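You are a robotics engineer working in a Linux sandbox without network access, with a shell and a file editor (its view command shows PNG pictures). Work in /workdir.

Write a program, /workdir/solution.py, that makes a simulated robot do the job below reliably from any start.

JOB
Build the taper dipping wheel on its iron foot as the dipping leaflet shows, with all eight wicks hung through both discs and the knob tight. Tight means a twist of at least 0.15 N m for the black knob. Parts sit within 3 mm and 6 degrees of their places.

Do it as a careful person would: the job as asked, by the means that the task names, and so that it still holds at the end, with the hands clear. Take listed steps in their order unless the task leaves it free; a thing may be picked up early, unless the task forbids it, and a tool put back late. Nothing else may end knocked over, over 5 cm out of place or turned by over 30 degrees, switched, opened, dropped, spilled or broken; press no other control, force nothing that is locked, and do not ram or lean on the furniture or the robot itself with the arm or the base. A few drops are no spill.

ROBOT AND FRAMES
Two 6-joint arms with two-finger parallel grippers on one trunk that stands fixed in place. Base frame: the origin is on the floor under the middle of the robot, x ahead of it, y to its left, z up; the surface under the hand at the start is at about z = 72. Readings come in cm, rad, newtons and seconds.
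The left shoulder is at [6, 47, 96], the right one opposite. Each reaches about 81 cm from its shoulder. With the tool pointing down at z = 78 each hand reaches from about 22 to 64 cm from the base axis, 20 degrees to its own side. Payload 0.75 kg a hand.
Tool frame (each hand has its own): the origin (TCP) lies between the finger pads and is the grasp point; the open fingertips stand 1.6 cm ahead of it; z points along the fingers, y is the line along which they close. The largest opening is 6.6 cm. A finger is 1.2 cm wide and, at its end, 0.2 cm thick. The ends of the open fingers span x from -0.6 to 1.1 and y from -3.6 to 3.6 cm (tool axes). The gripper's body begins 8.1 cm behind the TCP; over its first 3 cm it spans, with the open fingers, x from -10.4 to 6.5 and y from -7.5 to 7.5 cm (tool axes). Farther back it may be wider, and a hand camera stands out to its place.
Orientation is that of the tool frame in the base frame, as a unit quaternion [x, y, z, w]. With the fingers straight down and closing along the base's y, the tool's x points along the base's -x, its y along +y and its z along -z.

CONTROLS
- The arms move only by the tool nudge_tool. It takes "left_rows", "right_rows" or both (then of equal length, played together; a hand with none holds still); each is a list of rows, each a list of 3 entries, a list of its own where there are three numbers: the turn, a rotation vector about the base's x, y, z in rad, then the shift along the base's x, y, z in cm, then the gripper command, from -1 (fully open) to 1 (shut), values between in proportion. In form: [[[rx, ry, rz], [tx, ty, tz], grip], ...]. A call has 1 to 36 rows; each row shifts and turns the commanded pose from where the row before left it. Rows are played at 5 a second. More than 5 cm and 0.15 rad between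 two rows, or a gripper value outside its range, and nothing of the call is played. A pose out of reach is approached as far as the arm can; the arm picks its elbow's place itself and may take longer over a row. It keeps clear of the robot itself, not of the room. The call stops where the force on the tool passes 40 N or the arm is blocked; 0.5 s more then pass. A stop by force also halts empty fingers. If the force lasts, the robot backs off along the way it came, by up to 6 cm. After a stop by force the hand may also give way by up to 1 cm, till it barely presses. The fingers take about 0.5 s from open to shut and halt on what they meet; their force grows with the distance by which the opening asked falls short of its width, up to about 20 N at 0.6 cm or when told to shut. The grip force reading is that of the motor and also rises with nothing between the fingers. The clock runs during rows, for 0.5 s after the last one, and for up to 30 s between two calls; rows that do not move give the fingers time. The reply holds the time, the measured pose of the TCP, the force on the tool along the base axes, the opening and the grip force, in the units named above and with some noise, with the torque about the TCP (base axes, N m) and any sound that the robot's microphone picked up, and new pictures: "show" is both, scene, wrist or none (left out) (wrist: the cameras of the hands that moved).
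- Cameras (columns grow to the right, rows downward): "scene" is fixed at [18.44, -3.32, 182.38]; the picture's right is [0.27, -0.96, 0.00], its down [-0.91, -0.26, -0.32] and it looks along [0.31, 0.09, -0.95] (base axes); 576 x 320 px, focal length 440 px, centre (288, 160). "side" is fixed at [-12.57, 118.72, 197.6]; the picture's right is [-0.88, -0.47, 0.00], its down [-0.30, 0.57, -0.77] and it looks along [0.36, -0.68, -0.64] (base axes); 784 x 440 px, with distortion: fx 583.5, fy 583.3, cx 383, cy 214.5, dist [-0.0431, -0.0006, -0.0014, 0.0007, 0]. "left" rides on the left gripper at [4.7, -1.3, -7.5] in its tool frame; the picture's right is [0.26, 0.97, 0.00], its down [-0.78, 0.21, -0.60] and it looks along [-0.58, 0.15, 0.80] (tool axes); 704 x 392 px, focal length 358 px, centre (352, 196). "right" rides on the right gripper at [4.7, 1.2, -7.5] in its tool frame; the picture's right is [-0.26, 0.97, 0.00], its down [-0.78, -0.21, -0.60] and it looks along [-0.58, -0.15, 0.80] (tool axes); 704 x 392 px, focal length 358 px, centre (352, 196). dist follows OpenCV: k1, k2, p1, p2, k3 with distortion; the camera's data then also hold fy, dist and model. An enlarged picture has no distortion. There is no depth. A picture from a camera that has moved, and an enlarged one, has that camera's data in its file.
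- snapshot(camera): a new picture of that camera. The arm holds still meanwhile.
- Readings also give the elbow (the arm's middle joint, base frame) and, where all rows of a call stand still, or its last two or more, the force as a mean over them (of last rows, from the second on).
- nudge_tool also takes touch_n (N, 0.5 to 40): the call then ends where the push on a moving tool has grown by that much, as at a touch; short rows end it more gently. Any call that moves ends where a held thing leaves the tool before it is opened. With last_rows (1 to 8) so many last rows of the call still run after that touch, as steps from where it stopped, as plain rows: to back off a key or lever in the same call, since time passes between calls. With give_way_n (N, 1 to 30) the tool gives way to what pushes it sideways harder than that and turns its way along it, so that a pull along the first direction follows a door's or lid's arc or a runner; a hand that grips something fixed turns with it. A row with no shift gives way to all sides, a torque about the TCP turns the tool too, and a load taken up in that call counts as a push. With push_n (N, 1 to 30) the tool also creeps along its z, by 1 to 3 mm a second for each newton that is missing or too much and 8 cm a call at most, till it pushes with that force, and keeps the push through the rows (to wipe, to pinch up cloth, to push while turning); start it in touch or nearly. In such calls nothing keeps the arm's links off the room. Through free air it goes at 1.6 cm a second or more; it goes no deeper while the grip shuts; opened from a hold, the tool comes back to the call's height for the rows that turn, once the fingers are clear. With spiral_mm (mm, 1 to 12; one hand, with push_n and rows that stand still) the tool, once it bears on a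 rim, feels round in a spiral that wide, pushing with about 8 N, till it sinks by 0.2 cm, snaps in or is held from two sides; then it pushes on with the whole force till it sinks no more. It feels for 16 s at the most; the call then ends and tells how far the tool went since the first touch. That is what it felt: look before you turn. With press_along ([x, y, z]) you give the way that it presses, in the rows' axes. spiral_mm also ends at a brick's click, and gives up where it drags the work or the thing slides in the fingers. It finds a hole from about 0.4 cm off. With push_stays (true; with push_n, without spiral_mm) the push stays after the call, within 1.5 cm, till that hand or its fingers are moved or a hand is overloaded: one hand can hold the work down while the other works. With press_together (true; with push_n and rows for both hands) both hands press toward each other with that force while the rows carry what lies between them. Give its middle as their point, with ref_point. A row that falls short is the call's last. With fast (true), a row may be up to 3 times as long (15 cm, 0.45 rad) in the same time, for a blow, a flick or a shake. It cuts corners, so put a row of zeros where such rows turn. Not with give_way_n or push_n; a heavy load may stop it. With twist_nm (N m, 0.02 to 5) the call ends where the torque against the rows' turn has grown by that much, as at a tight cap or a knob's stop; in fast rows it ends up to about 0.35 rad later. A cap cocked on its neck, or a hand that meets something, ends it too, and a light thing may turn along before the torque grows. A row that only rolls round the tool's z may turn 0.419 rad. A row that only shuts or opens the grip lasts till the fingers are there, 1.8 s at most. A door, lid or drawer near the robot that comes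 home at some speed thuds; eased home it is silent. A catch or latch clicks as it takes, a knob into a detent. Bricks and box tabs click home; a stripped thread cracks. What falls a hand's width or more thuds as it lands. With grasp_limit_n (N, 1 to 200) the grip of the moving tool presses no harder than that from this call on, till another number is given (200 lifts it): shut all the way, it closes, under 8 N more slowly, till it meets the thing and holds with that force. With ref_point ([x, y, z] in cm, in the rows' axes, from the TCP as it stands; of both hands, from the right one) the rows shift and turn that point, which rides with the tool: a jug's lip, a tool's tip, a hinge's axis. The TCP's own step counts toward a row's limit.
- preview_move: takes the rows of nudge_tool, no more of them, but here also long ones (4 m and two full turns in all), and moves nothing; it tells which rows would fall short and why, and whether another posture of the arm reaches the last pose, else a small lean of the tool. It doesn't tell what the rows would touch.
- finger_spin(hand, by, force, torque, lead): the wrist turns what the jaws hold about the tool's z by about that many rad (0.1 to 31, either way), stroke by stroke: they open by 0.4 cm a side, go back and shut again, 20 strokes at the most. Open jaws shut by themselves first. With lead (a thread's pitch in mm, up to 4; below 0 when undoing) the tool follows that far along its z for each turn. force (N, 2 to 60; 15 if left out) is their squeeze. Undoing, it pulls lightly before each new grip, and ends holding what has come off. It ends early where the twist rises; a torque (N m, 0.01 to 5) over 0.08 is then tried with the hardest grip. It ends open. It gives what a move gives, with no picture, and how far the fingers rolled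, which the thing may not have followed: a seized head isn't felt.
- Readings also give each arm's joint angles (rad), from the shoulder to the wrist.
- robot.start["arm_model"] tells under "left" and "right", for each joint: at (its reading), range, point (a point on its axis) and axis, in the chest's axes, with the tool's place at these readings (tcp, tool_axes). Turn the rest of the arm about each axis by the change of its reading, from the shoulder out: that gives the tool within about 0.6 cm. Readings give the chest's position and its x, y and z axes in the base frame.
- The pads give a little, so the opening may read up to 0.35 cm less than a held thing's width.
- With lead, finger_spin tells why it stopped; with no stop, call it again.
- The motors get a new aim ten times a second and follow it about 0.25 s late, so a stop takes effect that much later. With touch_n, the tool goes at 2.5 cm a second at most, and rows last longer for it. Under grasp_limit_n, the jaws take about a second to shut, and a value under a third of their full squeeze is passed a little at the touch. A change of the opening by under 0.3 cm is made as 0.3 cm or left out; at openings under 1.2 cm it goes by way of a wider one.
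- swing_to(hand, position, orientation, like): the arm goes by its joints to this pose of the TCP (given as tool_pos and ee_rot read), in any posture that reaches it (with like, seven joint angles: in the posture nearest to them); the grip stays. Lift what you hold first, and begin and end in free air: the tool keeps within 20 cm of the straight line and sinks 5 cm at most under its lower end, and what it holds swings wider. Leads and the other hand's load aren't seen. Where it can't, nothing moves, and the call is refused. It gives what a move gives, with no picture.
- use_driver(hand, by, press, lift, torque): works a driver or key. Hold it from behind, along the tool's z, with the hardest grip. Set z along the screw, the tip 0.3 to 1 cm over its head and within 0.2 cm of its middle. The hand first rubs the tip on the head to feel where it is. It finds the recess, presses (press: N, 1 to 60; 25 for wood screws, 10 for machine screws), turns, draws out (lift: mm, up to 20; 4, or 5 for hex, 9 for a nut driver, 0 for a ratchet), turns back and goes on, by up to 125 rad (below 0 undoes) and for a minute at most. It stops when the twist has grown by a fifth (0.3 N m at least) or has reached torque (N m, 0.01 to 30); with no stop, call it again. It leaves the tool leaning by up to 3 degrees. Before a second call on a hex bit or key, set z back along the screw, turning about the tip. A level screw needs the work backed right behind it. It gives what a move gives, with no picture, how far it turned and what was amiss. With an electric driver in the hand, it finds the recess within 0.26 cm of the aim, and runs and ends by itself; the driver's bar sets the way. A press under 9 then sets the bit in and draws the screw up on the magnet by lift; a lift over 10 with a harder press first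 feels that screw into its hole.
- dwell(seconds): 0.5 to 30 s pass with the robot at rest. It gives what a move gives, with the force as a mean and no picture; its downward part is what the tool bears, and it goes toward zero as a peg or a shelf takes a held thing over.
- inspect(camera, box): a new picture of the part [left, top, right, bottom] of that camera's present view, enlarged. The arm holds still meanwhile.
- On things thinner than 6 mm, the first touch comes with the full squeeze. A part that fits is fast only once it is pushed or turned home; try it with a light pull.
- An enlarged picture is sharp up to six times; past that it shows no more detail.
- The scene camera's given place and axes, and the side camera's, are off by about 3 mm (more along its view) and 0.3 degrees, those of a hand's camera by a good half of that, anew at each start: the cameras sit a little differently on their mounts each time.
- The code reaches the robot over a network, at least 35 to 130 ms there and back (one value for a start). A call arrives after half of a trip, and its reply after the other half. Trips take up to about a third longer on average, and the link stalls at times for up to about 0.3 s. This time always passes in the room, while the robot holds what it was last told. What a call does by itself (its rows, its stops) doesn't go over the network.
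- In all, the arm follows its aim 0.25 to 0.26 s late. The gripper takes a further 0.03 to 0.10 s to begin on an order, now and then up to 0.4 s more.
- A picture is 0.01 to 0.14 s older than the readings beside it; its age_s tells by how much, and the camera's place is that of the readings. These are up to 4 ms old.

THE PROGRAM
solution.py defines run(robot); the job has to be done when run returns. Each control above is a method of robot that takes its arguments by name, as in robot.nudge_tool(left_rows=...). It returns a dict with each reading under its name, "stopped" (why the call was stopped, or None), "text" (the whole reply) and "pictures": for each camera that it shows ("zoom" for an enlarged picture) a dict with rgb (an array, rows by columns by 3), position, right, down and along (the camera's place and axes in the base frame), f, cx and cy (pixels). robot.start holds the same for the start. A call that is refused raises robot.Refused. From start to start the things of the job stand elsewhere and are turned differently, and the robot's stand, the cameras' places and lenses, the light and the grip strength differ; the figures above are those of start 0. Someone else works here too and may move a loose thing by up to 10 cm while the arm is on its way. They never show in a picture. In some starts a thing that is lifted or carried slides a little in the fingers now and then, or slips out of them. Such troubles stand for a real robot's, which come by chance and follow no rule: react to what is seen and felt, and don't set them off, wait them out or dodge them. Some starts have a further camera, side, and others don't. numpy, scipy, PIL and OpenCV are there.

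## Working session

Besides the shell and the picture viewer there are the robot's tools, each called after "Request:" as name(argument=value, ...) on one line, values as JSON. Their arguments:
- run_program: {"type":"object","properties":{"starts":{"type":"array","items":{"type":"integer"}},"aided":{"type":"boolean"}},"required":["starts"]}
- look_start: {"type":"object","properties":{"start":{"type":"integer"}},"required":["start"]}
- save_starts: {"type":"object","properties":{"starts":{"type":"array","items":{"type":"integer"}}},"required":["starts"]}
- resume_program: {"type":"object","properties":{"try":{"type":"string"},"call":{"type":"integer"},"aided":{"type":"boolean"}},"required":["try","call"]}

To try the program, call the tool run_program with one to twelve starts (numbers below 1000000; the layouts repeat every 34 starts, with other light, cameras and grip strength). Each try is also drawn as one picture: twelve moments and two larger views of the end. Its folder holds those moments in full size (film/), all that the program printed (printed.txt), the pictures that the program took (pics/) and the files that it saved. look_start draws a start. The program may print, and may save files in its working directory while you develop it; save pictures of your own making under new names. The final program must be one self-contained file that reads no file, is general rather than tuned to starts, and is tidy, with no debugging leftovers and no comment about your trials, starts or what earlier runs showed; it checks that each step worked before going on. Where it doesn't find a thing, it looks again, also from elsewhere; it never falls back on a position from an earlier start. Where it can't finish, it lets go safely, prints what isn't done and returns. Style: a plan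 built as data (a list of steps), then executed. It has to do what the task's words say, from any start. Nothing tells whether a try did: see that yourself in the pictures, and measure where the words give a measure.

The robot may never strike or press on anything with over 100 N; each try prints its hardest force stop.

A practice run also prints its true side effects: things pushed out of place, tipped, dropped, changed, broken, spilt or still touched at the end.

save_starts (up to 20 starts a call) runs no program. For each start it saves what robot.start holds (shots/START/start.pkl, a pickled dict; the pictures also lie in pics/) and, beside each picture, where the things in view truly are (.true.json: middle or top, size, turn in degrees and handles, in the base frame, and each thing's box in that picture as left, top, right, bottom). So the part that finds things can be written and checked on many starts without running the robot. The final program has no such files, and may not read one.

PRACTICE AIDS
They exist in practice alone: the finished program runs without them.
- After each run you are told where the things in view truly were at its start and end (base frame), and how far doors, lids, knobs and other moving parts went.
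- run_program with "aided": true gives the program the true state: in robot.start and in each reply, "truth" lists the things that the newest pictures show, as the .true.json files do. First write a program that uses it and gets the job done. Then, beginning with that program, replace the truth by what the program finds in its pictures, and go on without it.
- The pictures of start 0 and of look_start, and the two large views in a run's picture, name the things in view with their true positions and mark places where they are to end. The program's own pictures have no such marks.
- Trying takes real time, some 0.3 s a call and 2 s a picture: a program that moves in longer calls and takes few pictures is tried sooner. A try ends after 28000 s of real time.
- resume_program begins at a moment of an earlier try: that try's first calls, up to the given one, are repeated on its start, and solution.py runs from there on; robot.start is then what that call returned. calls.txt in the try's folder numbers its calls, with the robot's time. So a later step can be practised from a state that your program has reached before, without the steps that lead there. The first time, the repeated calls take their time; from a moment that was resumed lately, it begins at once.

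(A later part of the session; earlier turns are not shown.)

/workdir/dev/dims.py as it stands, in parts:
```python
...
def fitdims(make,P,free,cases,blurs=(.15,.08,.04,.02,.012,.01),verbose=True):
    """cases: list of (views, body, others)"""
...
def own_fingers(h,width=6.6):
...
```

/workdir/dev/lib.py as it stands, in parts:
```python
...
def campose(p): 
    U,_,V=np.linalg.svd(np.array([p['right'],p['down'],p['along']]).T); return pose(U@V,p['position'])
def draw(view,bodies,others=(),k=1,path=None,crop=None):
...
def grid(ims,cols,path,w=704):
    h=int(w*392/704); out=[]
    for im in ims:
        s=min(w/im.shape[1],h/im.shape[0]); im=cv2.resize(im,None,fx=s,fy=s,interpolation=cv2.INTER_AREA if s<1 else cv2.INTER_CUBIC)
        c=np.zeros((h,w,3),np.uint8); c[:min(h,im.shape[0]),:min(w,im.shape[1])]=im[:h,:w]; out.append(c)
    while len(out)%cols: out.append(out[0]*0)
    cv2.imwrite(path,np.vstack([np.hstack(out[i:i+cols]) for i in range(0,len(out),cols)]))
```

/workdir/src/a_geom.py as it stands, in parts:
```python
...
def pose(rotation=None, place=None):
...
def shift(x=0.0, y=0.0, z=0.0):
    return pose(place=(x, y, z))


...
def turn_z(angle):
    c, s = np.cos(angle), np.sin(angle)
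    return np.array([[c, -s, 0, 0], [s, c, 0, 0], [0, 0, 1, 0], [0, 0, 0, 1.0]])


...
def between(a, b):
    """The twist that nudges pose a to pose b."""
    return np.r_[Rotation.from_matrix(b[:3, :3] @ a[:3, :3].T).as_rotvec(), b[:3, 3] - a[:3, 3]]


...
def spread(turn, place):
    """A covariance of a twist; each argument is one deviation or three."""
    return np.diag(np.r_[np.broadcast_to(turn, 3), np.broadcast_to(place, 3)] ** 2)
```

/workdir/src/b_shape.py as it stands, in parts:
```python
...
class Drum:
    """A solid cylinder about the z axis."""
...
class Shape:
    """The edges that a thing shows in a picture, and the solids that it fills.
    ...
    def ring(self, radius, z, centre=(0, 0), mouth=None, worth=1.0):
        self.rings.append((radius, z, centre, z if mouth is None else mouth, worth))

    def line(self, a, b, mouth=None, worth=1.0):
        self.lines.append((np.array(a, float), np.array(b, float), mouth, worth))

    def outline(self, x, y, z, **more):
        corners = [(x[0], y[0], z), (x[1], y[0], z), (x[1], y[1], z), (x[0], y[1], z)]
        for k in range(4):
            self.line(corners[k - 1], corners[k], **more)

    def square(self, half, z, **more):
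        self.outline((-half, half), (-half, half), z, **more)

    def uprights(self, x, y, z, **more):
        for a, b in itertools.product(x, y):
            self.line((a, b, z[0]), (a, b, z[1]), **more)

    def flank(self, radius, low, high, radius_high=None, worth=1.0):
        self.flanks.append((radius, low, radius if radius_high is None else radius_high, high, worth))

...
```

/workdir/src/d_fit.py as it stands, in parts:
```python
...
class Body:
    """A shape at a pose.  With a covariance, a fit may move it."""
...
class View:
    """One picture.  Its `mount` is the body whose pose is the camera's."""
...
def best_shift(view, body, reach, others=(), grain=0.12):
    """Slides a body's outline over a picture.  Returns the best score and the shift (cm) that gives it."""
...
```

View /tmp/a.png

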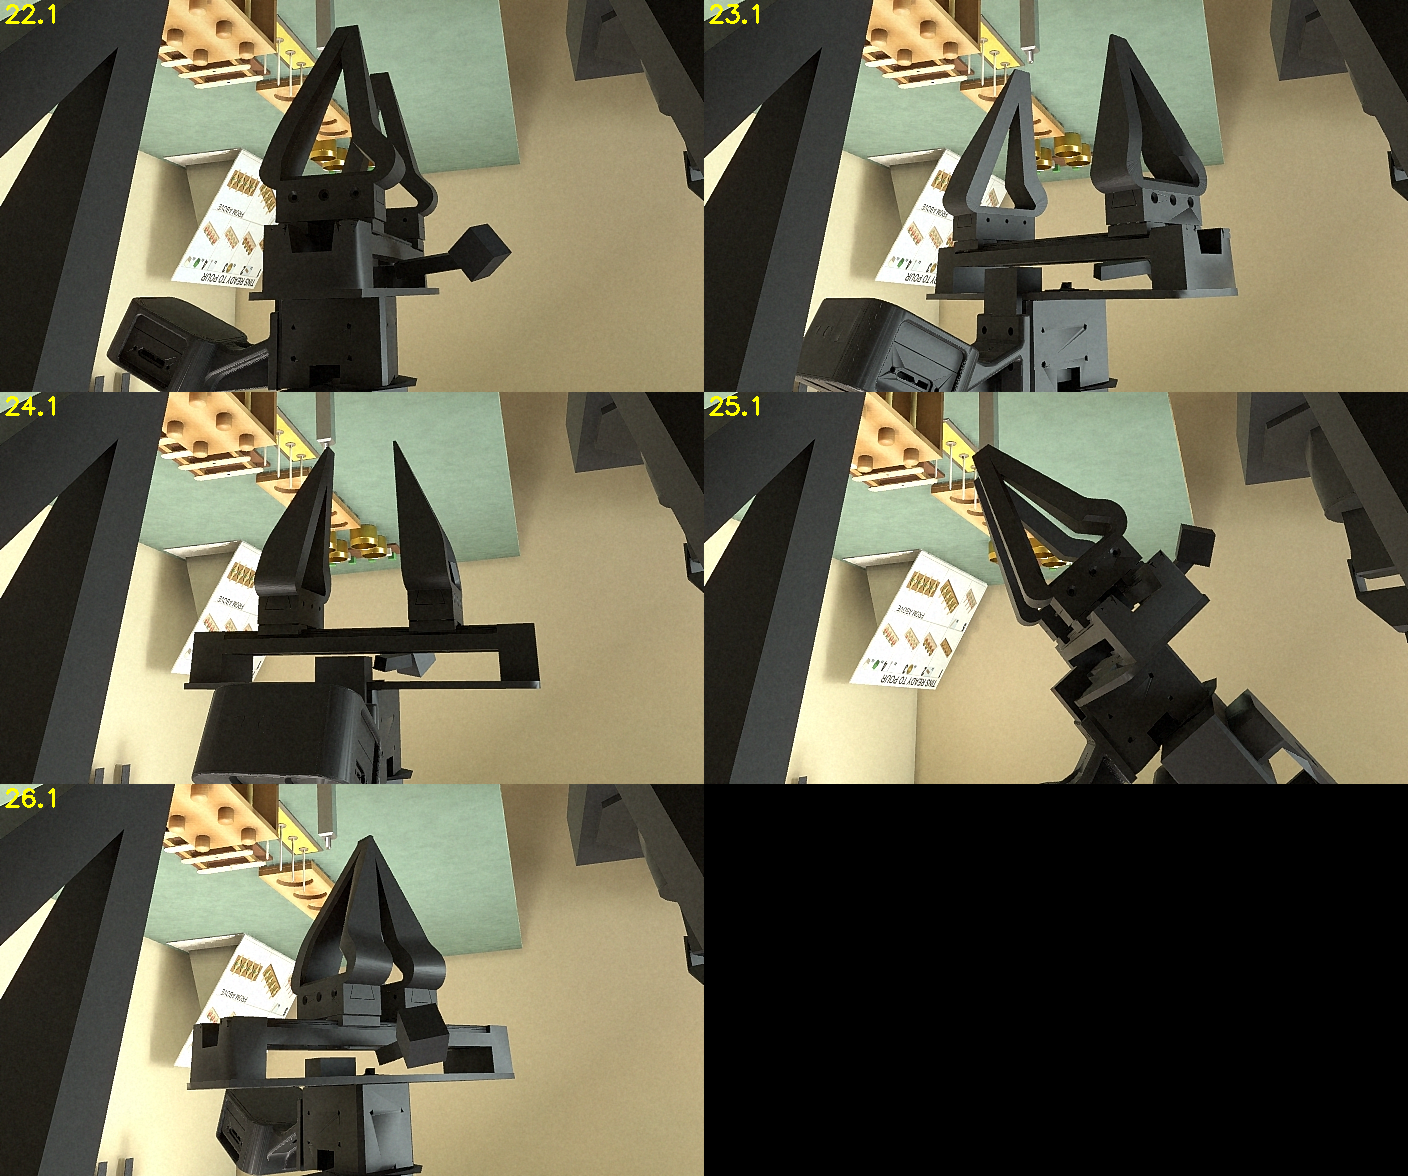

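View /tmp/b.png

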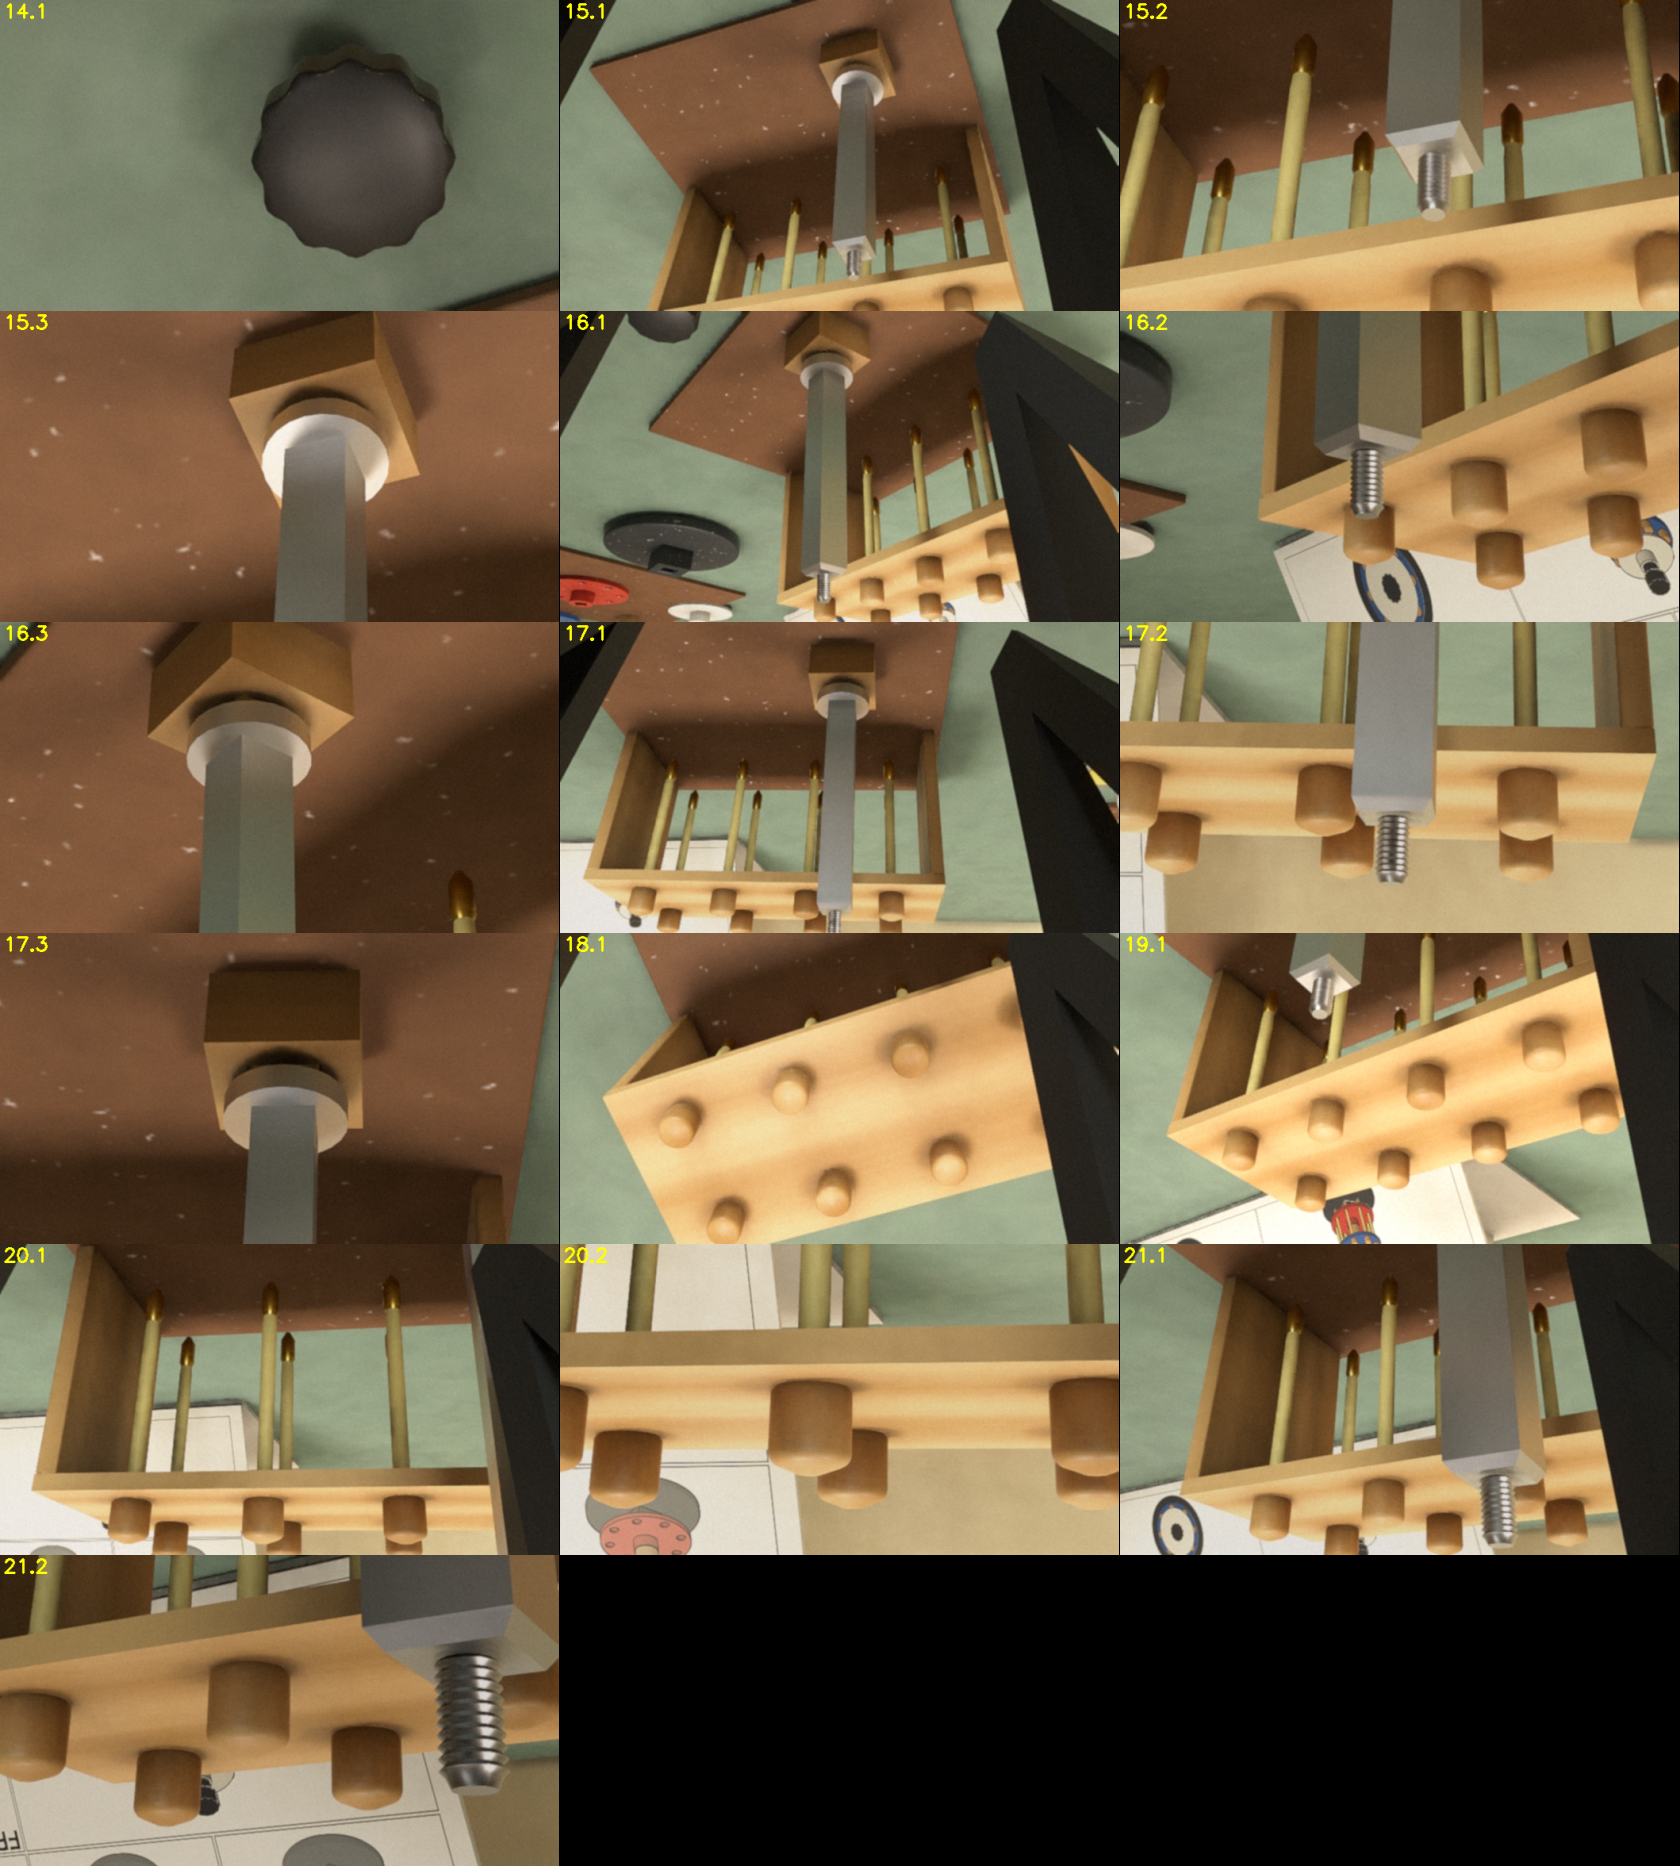

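```bash
cd /workdir
cat > /tmp/t2.py <<'EOF'
import sys,time; sys.path.insert(0,'/workdir/dev')
from dims import *
def disc(R,t,h,rh=1.5,a=0.75,Rh=4.6,ri=0.42,rc=0.55,cd=0.12,holes=True,rb=.42):
    s=Shape(Drum(R,0,t),Drum(rh,t,h)); s.ring(R,0); s.ring(R,t); s.ring(rh,h); s.ring(rh,t,worth=.3); s.flank(rh,t,h); s.square(a,h)
    if holes:
        for k in range(8):
            c=Rh*np.cos(k*np.pi/4),Rh*np.sin(k*np.pi/4)
            s.ring(ri,t-cd,c,mouth=t); s.ring(rc,t,c,worth=.5)
    return s
def foot(t=1.2,b=1.7,h=3.5,a=0.88,ai=.73,cd=.15):
    s=Shape(Drum(7,0,t),box((-b,b),(-b,b),(t,h))); s.ring(7,0); s.ring(7,t); s.square(b,h); s.square(b,t); s.square(a,h); s.square(ai,h-cd,mouth=h); s.uprights((-b,b),(-b,b),(t,h)); return s
def sleeve(R=1.4,h=4.6,a=.75):
    s=Shape(Drum(R,0,h)); s.ring(R,0); s.ring(R,h); s.flank(R,0,h); s.square(a,h); return s
log=pickle.load(open('/workdir/runs/003_start0/log.pkl','rb'))
pics=[list(r['pictures'].values())[0] for r in log if r['pictures']]
st,out=pickle.load(open('/workdir/runs/006_start8/log.pkl','rb'))
tr={t['name']:t for t in st['truth']}
ims=[]
for n,i,mk,P,free,W0 in(('red guide disc',0,disc,dict(R=5.6,t=.6,h=2.,rh=1.5,a=.74,Rh=4.5,ri=.42,rc=.54,cd=.12),'t h rh a Rh ri rc cd',shift(41.5,-18.3,72.6)@turn_z(-83*DEG)),
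   ('blue wick disc',2,disc,dict(R=5.6,t=.6,h=2.2,rh=1.5,a=.74,Rh=4.5,ri=.42,rc=.54,cd=.12),'t h rh a Rh ri rc cd',shift(46.8,-34.1,72.6)@turn_z(151*DEG)),
   ('white keeper disc',4,disc,dict(R=4.6,t=.3,h=1.7,rh=1.5,a=.74,holes=False),'t h rh a',shift(57.8,-15.8,72.6)@turn_z(-162*DEG)),
   ('wooden sleeve',None,sleeve,dict(R=1.4,h=4.6,a=.75),'h a',None),
   ('iron foot',8,foot,dict(t=1.3,b=1.72,h=3.45,a=0.88,ai=.73,cd=.15),'t b h a ai cd',shift(47,0,72))):
    cases=[]; t=tr[n]; W1=shift(*t['centre'][:2],t['centre'][2]-t['size'][2]/2)@turn_z(t['yaw']*DEG)
    for pp,h,W in ([(pics[i:i+2],'right',W0)] if i is not None else [])+[(o['pics'],o['h'],W1) for o in out if o['name']==n]:
        m=Body(None,campose(pp[0])); vs=[View(p,m,own_fingers(h)) for p in pp]
        b=Body(mk(**P),W.copy(),spread(.1,1))
        s,d=best_shift(vs[0],b,3); b.pose[:3,3]+=d
        o=fit(vs[:1],[b],0.5); o=fit(vs[1:],[b],0.15)
        cases.append((vs[1:],b,[]))
    fitdims(mk,P,free.split(),cases,(.04,.03,.02,.015,.01,.01)); 
    print(n,[round(fit(c[0],[c[1]],.03).share[c[1]],2) for c in cases])
    ims+=[draw(c[0][-1],[c[1]]) for c in cases[-2:]]
grid(ims,2,'/tmp/a.png')
EOF
time python3 /tmp/t2.py
```

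```text
{'t': (0.59, 0.003), 'h': (1.992, 0.004), 'rh': (1.498, 0.001), 'a': (0.729, 0.001), 'Rh': (4.499, 0.001), 'ri': (0.449, 0.001), 'rc': (0.571, 0.001), 'cd': (0.121, 0.002)}
red guide disc [np.float64(0.91), np.float64(0.92), np.float64(0.91), np.float64(0.91)]
{'t': (0.599, 0.004), 'h': (2.201, 0.004), 'rh': (1.498, 0.001), 'a': (0.73, 0.001), 'Rh': (4.499, 0.001), 'ri': (0.448, 0.001), 'rc': (0.571, 0.001), 'cd': (0.119, 0.002)}
blue wick disc [np.float64(0.93), np.float64(0.87), np.float64(0.91), np.float64(0.9)]
{'t': (0.292, 0.003), 'h': (1.693, 0.004), 'rh': (1.496, 0.001), 'a': (0.729, 0.001)}
white keeper disc [np.float64(0.96), np.float64(0.85), np.float64(0.81), np.float64(0.88)]
{'h': (4.609, 0.007), 'a': (0.73, 0.001)}
wooden sleeve [np.float64(0.93), np.float64(0.92), np.float64(0.93)]
{'t': (1.255, 0.007), 'b': (1.727, 0.001), 'h': (3.476, 0.007), 'a': (0.869, 0.001), 'ai': (0.74, 0.001), 'cd': (0.114, 0.002)}
iron foot [np.float64(0.48), np.float64(0.68), np.float64(0.74)]
real	0m4.821s
user	0m4.740s
sys	0m0.225s
```

View /tmp/a.png

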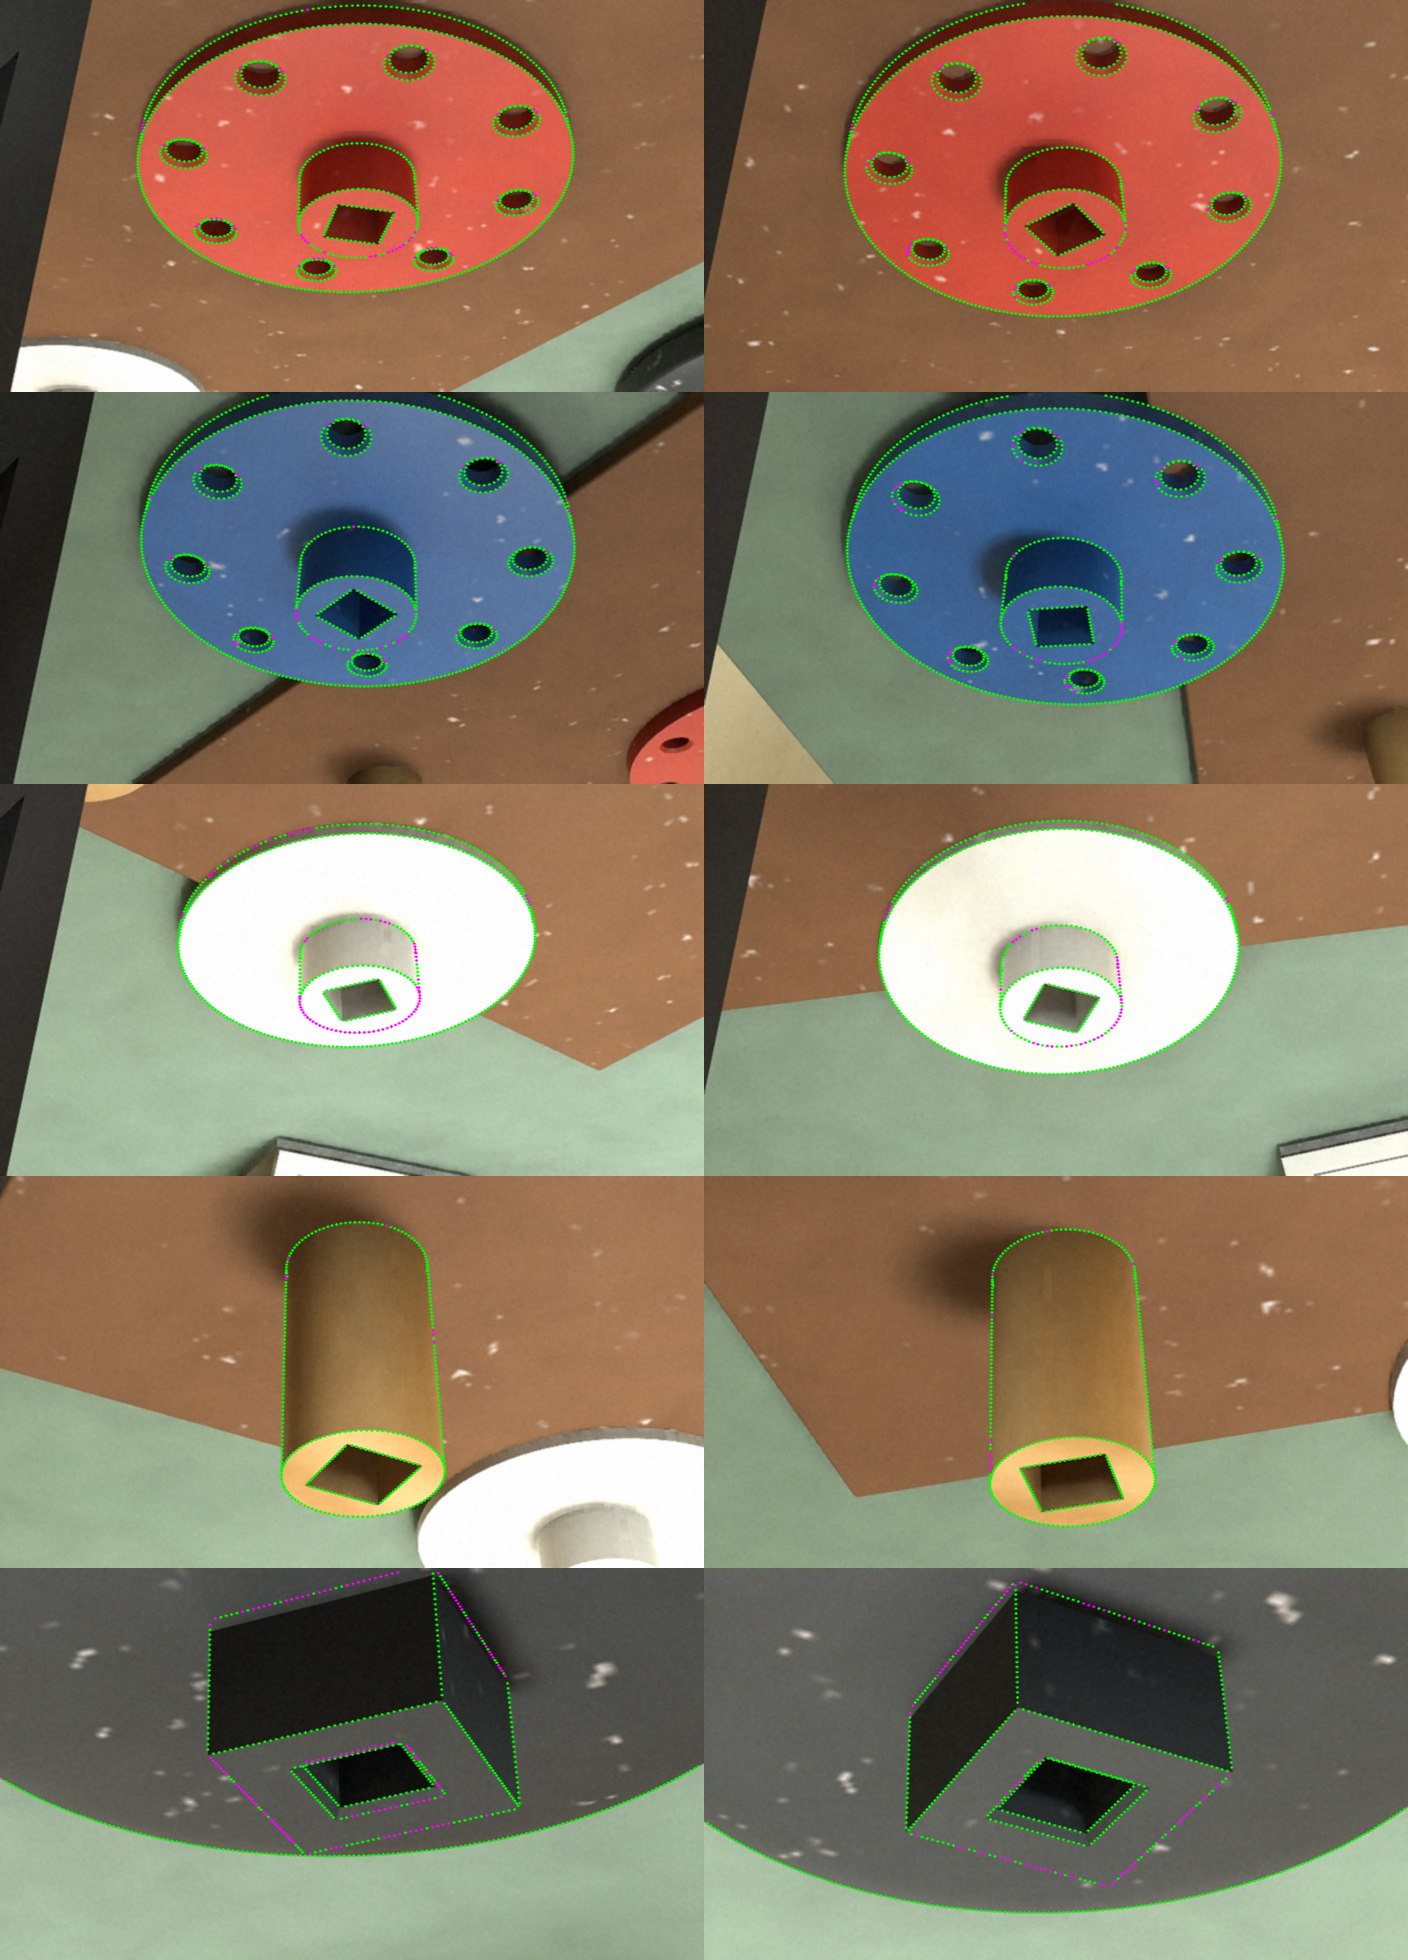

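```bash
cd /workdir
cat > /tmp/t3.py <<'EOF'
import sys,time; sys.path.insert(0,'/workdir/dev')
from dims import *
def foot(t=1.2,b=1.7,h=3.5,a=0.88,ai=.73,cd=.15,tb=1.5,R=7):
    s=Shape(Drum(7,0,t),box((-b,b),(-b,b),(t,h))); s.ring(7,0); s.ring(R,t); s.square(b,h); s.square(b,tb); s.square(a,h); s.square(ai,h-cd,mouth=h); s.uprights((-b,b),(-b,b),(t,h)); return s
def rack(bx0,bx1,by,x0,x1,y,zt,zb,yi,sx0,sx1,hb,hz):
    s=Shape(box((bx0,bx1),(-by,by),(0,.6)),box((x0,x1),(-y,y),(zb,zt)),box((sx0,sx1),(yi,y),(.6,zb)),box((sx0,sx1),(-y,-yi),(.6,zb)),box((-6-hb,-6+hb),(5-hb,5+hb),(.6,hz)))
    s.outline((bx0,bx1),(-by,by),.6); s.outline((bx0,bx1),(-by,by),0); s.outline((x0,x1),(-y,y),zt); s.outline((x0,x1),(-y,y),zb)
    s.uprights((sx0,sx1),(-y,-yi,yi,y),(.6,zb)); s.outline((-6-hb,-6+hb),(5-hb,5+hb),hz);s.outline((-6-hb,-6+hb),(5-hb,5+hb),.6); s.uprights((-6-hb,-6+hb),(5-hb,5+hb),(.6,hz))
    return s
def post(a,c0,c1,zt,ch,at,rs,zs,R=1.4):
    s=Shape(Drum(R,c0,c1),box((-a,a),(-a,a),(0,zt)),Drum(rs,zt,zs)); s.ring(R,c0); s.ring(R,c1); s.flank(R,c0,c1); s.uprights((-a,a),(-a,a),(c1,zt)); s.square(a,c1); s.square(a,zt); s.square(at,zt+ch); s.flank(rs,zt+ch,zs); s.ring(rs*.8,zs); return s
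def wick(r,zh,zt,rh,zb,zc,rb):
    s=Shape(Drum(rh,zh,zt),Drum(r,zc,zh)); s.flank(rh,zh,zt); s.ring(rh,zh); s.flank(r,zb,zh); s.ring(r,zb); s.flank(rb,zc,zb); s.flank(.05,0,zc,rb); return s
def knob(R=1.65,z0=1.2,h=3,r=1.1,amp=.07):
    s=Shape(Drum(R-.1,z0,h),Drum(r,0,z0)); s.ring(R,h); s.ring(R,z0); s.ring(r,0); s.flank(R,z0,h); s.flank(r,0,z0); return s
log=pickle.load(open('/workdir/runs/003_start0/log.pkl','rb'))
pics=[list(r['pictures'].values())[0] for r in log if r['pictures']]
st,out=pickle.load(open('/workdir/runs/006_start8/log.pkl','rb'))
ims=[]
P=dict(t=1.5,b=1.73,h=3.5,a=0.87,ai=.73,cd=.13,tb=1.5,R=7.); cases=[]
for pp,h in [(pics[8:10],'right')]+[(o['pics'],o['h']) for o in out if o['name']=='iron foot']:
    m=Body(None,campose(pp[0])); vs=[View(p,m,own_fingers(h)) for p in pp]; b=Body(foot(**P),shift(47,0,72),spread(.1,1))
    s,d=best_shift(vs[0],b,3); b.pose[:3,3]+=d; fit(vs[:1],[b],0.5); fit(vs[1:],[b],0.15); cases.append((vs[1:],b,[]))
fitdims(foot,P,list(P),cases,(.04,.03,.02,.015,.01,.01)); print([round(fit(c[0],[c[1]],.03).share[c[1]],2) for c in cases]); ims.append(draw(cases[1][0][0],[cases[1][1]]))
PR=dict(bx0=-10.5,bx1=10.5,by=11.,x0=1.,x1=10.,y=10.5,zt=10.8,zb=10.2,yi=9.9,sx0=1.,sx1=10.,hb=1.75,hz=2.6)
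PP=dict(a=.7,c0=2.3,c1=2.8,zt=13.1,ch=.2,at=.5,rs=.27,zs=14.5); PW=dict(r=.27,zh=9.,zt=10.3,rh=.75,zb=1.3,zc=.4,rb=.27)
cases=[]
for pp,h in [(o['pics'],o['h']) for o in out if o['name'] in('post','rack','wick')]+[(pics[10:14],'left'),(pics[17:20],'left')]:
    m=Body(None,campose(pp[0])); vs=[View(p,m,own_fingers(h)) for p in pp]; b=Body(rack(**PR),shift(47,31,72),spread(.1,1))
    s,d=best_shift(vs[0],b,3,grain=.25); b.pose[:3,3]+=d; fit(vs[:1],[b],1); cases.append((vs,b,[]))
fitdims(rack,PR,list(PR),cases,(.4,.3,.2,.15,.1,.07,.04,.03,.02,.015,.01,.01)); print([round(fit(c[0],[c[1]],.03).share[c[1]],2) for c in cases])
cp=[(c[0][1:],Body(None,c[1].pose@shift(-6,5,.6),spread(.01,(.05,.05,.01))),[c[1]]) for c in cases[:3]+cases[6:]]
fitdims(post,PP,list(PP),cp,(.15,.1,.07,.04,.03,.02,.015,.01,.01))
cw=[(c[0][1:],Body(None,c[1].pose@shift(x,y,1.8),spread((.01,.01,1e-4),(.05,.05,.01))),[c[1]]) for c in cases[:7] for x in(3,8) for y in(-7.5,-2.5,2.5,7.5)]
fitdims(wick,PW,list(PW),cw,(.1,.07,.04,.03,.02,.015,.01,.01))
for i,k,j in((0,0,0),(1,1,1),(2,2,2),(2,3,2),(5,1,None),(6,2,3)):
    ims.append(draw(cases[i][0][k],[cases[i][1]]+([cp[j][1]] if j is not None else [])+[c[1] for c in cw[8*i:8*i+8]]))
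PK=dict(R=1.65,z0=1.2,h=3.,r=1.1); ck=[]
for pp,W in((out[14]['pics'],shift(32.4,34,72)),(pics[15:17],shift(33.7,27.2,72))):
    m=Body(None,campose(pp[0])); vs=[View(p,m,own_fingers('left')) for p in pp]; b=Body(knob(**PK),W,spread((.03,.03,1e-3),(1,1,.1)))
    s,d=best_shift(vs[0],b,2); b.pose[:3,3]+=d; fit(vs[:1],[b],0.3); ck.append((vs[1:],b,[]))
fitdims(knob,PK,['z0','r'],ck,(.15,.1,.07,.04)); ims.append(draw(ck[1][0][0],[ck[1][1]]))
grid(ims,2,'/tmp/a.png')
EOF
time python3 /tmp/t3.py
```

```text
{'t': (1.375, 0.011), 'b': (1.728, 0.002), 'h': (3.397, 0.012), 'a': (0.864, 0.002), 'ai': (0.742, 0.002), 'cd': (0.122, 0.003), 'tb': (1.435, 0.011), 'R': (6.96, 0.005)}
[np.float64(0.47), np.float64(0.52), np.float64(0.53)]
{'bx0': (-10.523, 0.003), 'bx1': (10.492, 0.01), 'by': (11.008, 0.004), 'x0': (0.958, 0.006), 'x1': (9.998, 0.009), 'y': (10.514, 0.004), 'zt': (10.89, 0.006), 'zb': (10.289, 0.005), 'yi': (9.731, 0.004), 'sx0': (1.044, 0.005), 'sx1': (9.918, 0.01), 'hb': (1.713, 0.001), 'hz': (2.607, 0.003)}
[np.float64(0.8), np.float64(0.75), np.float64(0.72), np.float64(0.83), np.float64(0.79), np.float64(0.75), np.float64(0.71), np.float64(0.88), np.float64(0.54)]
{'a': (0.704, 0.0), 'c0': (2.386, 0.011), 'c1': (2.987, 0.01), 'zt': (13.216, 0.006), 'ch': (0.206, 0.002), 'at': (0.553, 0.001), 'rs': (0.268, 0.001), 'zs': (14.519, 0.006)}
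{'r': (0.296, 0.0), 'zh': (9.0, 0.3), 'zt': (10.3, 0.3), 'rh': (0.735, 0.001), 'zb': (1.342, 0.008), 'zc': (0.471, 0.011), 'rb': (0.325, 0.002)}
{'z0': (1.2, 0.029), 'r': (1.057, 0.019)}
real	0m32.052s
user	0m30.644s
sys	0m0.623s
```

View /tmp/a.png

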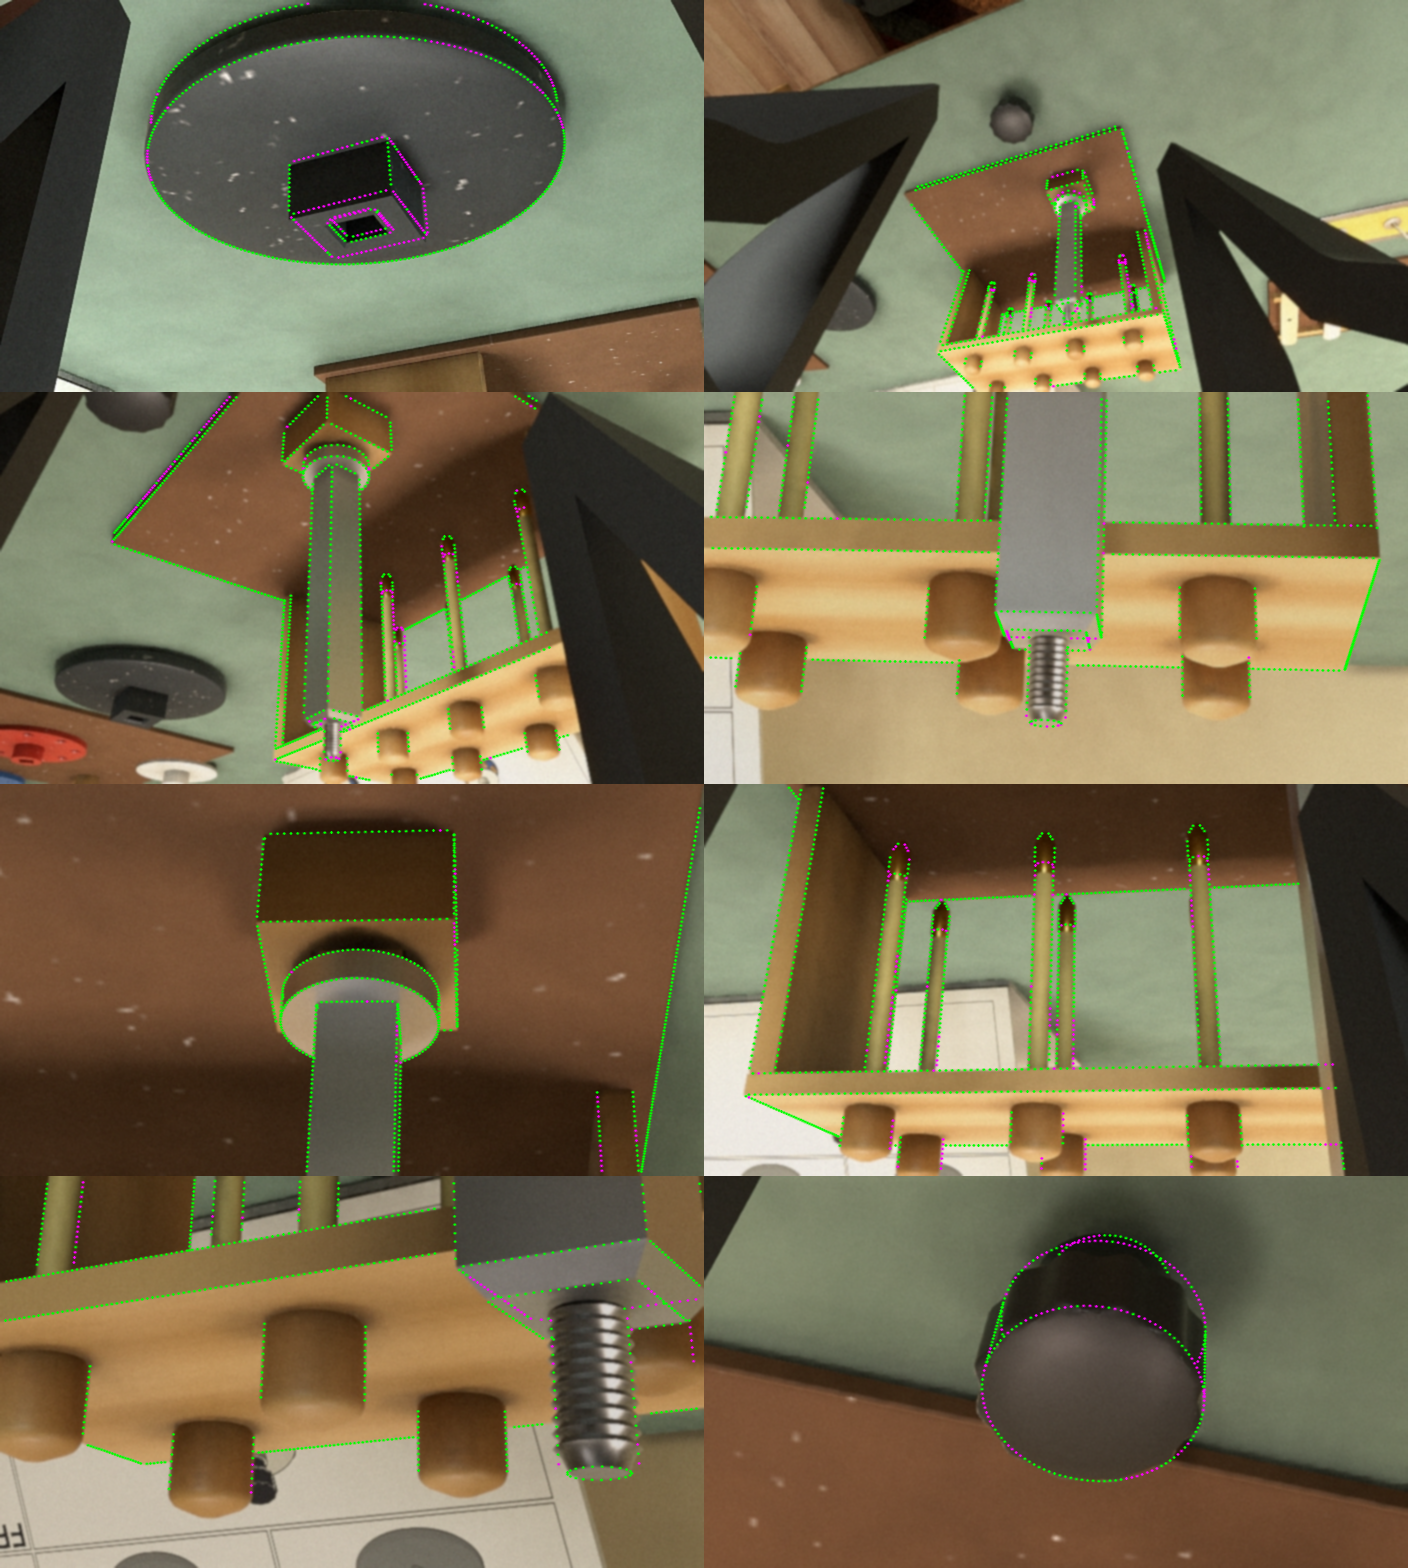

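```bash
cd /workdir; cat > /tmp/v.py <<'EOF'
import sys; sys.path.insert(0,'/workdir/dev')
from lib import *
st,out=pickle.load(open('/workdir/runs/006_start8/log.pkl','rb'))
log=pickle.load(open('/workdir/runs/003_start0/log.pkl','rb'))
pics=[list(r['pictures'].values())[0] for r in log if r['pictures']]
def g(im): return (255*(im[...,::-1]/255.)**.55).astype(np.uint8)
s12=pickle.load(open('/workdir/shots/12/start.pkl','rb'))
grid([g(out[12]['pics'][1]['rgb'])[0:180,100:420],g(out[13]['pics'][1]['rgb'])[0:180,330:650],g(pics[17]['rgb'])[0:110,120:320],g(pics[16]['rgb'])[30:320,150:650]],2,'/tmp/a.png',600)
EOF
python3 /tmp/v.py
```

```text
(no output)
```

View /tmp/a.png

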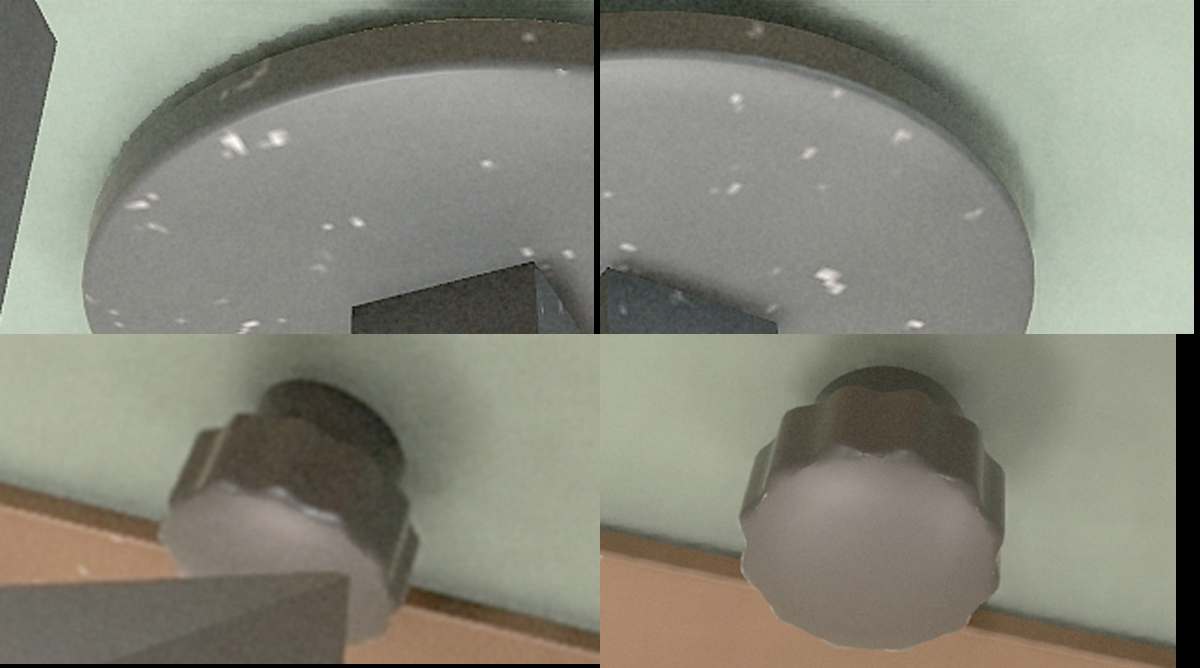

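```bash
cd /workdir; cat > /tmp/t4.py <<'EOF'
import sys,time; sys.path.insert(0,'/workdir/dev')
from dims import *
def foot(t,b,h,a,ai,cd,tb,R,t1):
    s=Shape(Drum(7,0,t1),Drum(R,t1,t),box((-b,b),(-b,b),(t,h))); s.ring(7,0,worth=.3); s.ring(R,t); s.ring(7,t1); s.square(b,h); s.square(b,tb); s.square(a,h); s.square(ai,h-cd,mouth=h); s.uprights((-b,b),(-b,b),(t,h)); return s
def knob(R,Ri,z0,h,r):
    s=Shape(Drum(Ri,z0,h),Drum(r,0,z0)); s.ring(r,0); s.flank(r,0,z0); s.flank((R+Ri)/2+.04,z0,h,worth=.3)
    for z in(z0,h):
        c=[((R,Ri)[k%2]*np.cos(k*np.pi/12),(R,Ri)[k%2]*np.sin(k*np.pi/12),z) for k in range(24)]
        for k in range(24): s.line(c[k-1],c[k])
    return s
log=pickle.load(open('/workdir/runs/003_start0/log.pkl','rb'))
pics=[list(r['pictures'].values())[0] for r in log if r['pictures']]
st,out=pickle.load(open('/workdir/runs/006_start8/log.pkl','rb'))
ims=[]
P=dict(t=1.45,b=1.73,h=3.45,a=0.865,ai=.74,cd=.125,tb=1.45,R=6.8,t1=1.25); cases=[]
for pp,h in [(pics[8:10],'right')]+[(o['pics'],o['h']) for o in out if o['name']=='iron foot']:
    m=Body(None,campose(pp[0])); vs=[View(p,m,own_fingers(h)) for p in pp]; b=Body(foot(**P),shift(47,0,72),spread(.1,1))
    s,d=best_shift(vs[0],b,3); b.pose[:3,3]+=d; fit(vs[:1],[b],0.5); fit(vs,[b],0.3); fit(vs[1:],[b],0.3); cases.append((vs[1:] if len(cases) else vs,b,[]))
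fitdims(foot,P,[k for k in P if k!='h'],cases,(.08,.06,.04,.03,.02,.015,.01,.01)); print([round(fit(c[0],[c[1]],.03).share[c[1]],2) for c in cases]); ims.append(draw(cases[1][0][0],[cases[1][1]])); ims.append(draw(cases[0][0][1],[cases[0][1]]))
PK=dict(R=1.7,Ri=1.55,z0=1.4,h=3.,r=1.2); ck=[]
for pp,W in((out[14]['pics'],shift(32.4,34,72)@turn_z(-167*DEG)),(pics[15:17],shift(33.7,27.2,72)@turn_z(-94*DEG))):
    m=Body(None,campose(pp[0])); vs=[View(p,m,own_fingers('left')) for p in pp]; best=(0,)
    for a in(0,10,20):
        b=Body(knob(**PK),W@turn_z(a*DEG),spread((.05,.05,.1),(1,1,.3)))
        s,d=best_shift(vs[0],b,2); b.pose[:3,3]+=d; fit(vs[:1],[b],0.3); s=fit(vs[1:],[b],0.15).share[b]
        if s>best[0]: best=s,b
    print(best[0],between(W,best[1].pose)); ck.append((vs[1:],best[1],[]))
fitdims(knob,PK,['z0','r','Ri'],ck,(.1,.07,.04,.03,.02)); ims+=[draw(c[0][0],[c[1]]) for c in ck]
grid(ims,2,'/tmp/a.png',600)
EOF
time python3 /tmp/t4.py
```

```text
{'t': (1.329, 0.003), 'b': (1.725, 0.001), 'a': (0.87, 0.001), 'ai': (0.741, 0.001), 'cd': (0.113, 0.002), 'tb': (1.433, 0.002), 'R': (6.876, 0.003), 't1': (1.248, 0.002)}
[np.float64(0.57), np.float64(0.72), np.float64(0.77)]
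0.794796919380805 [ 0.037 -0.053 -0.01   0.054  1.401  0.541]
0.5612044322625395 [ 0.024 -0.051 -0.008  0.019  0.593 -0.407]
{'z0': (1.515, 0.016), 'r': (1.105, 0.014), 'Ri': (1.556, 0.006)}
real	0m2.815s
user	0m2.604s
sys	0m0.206s
```

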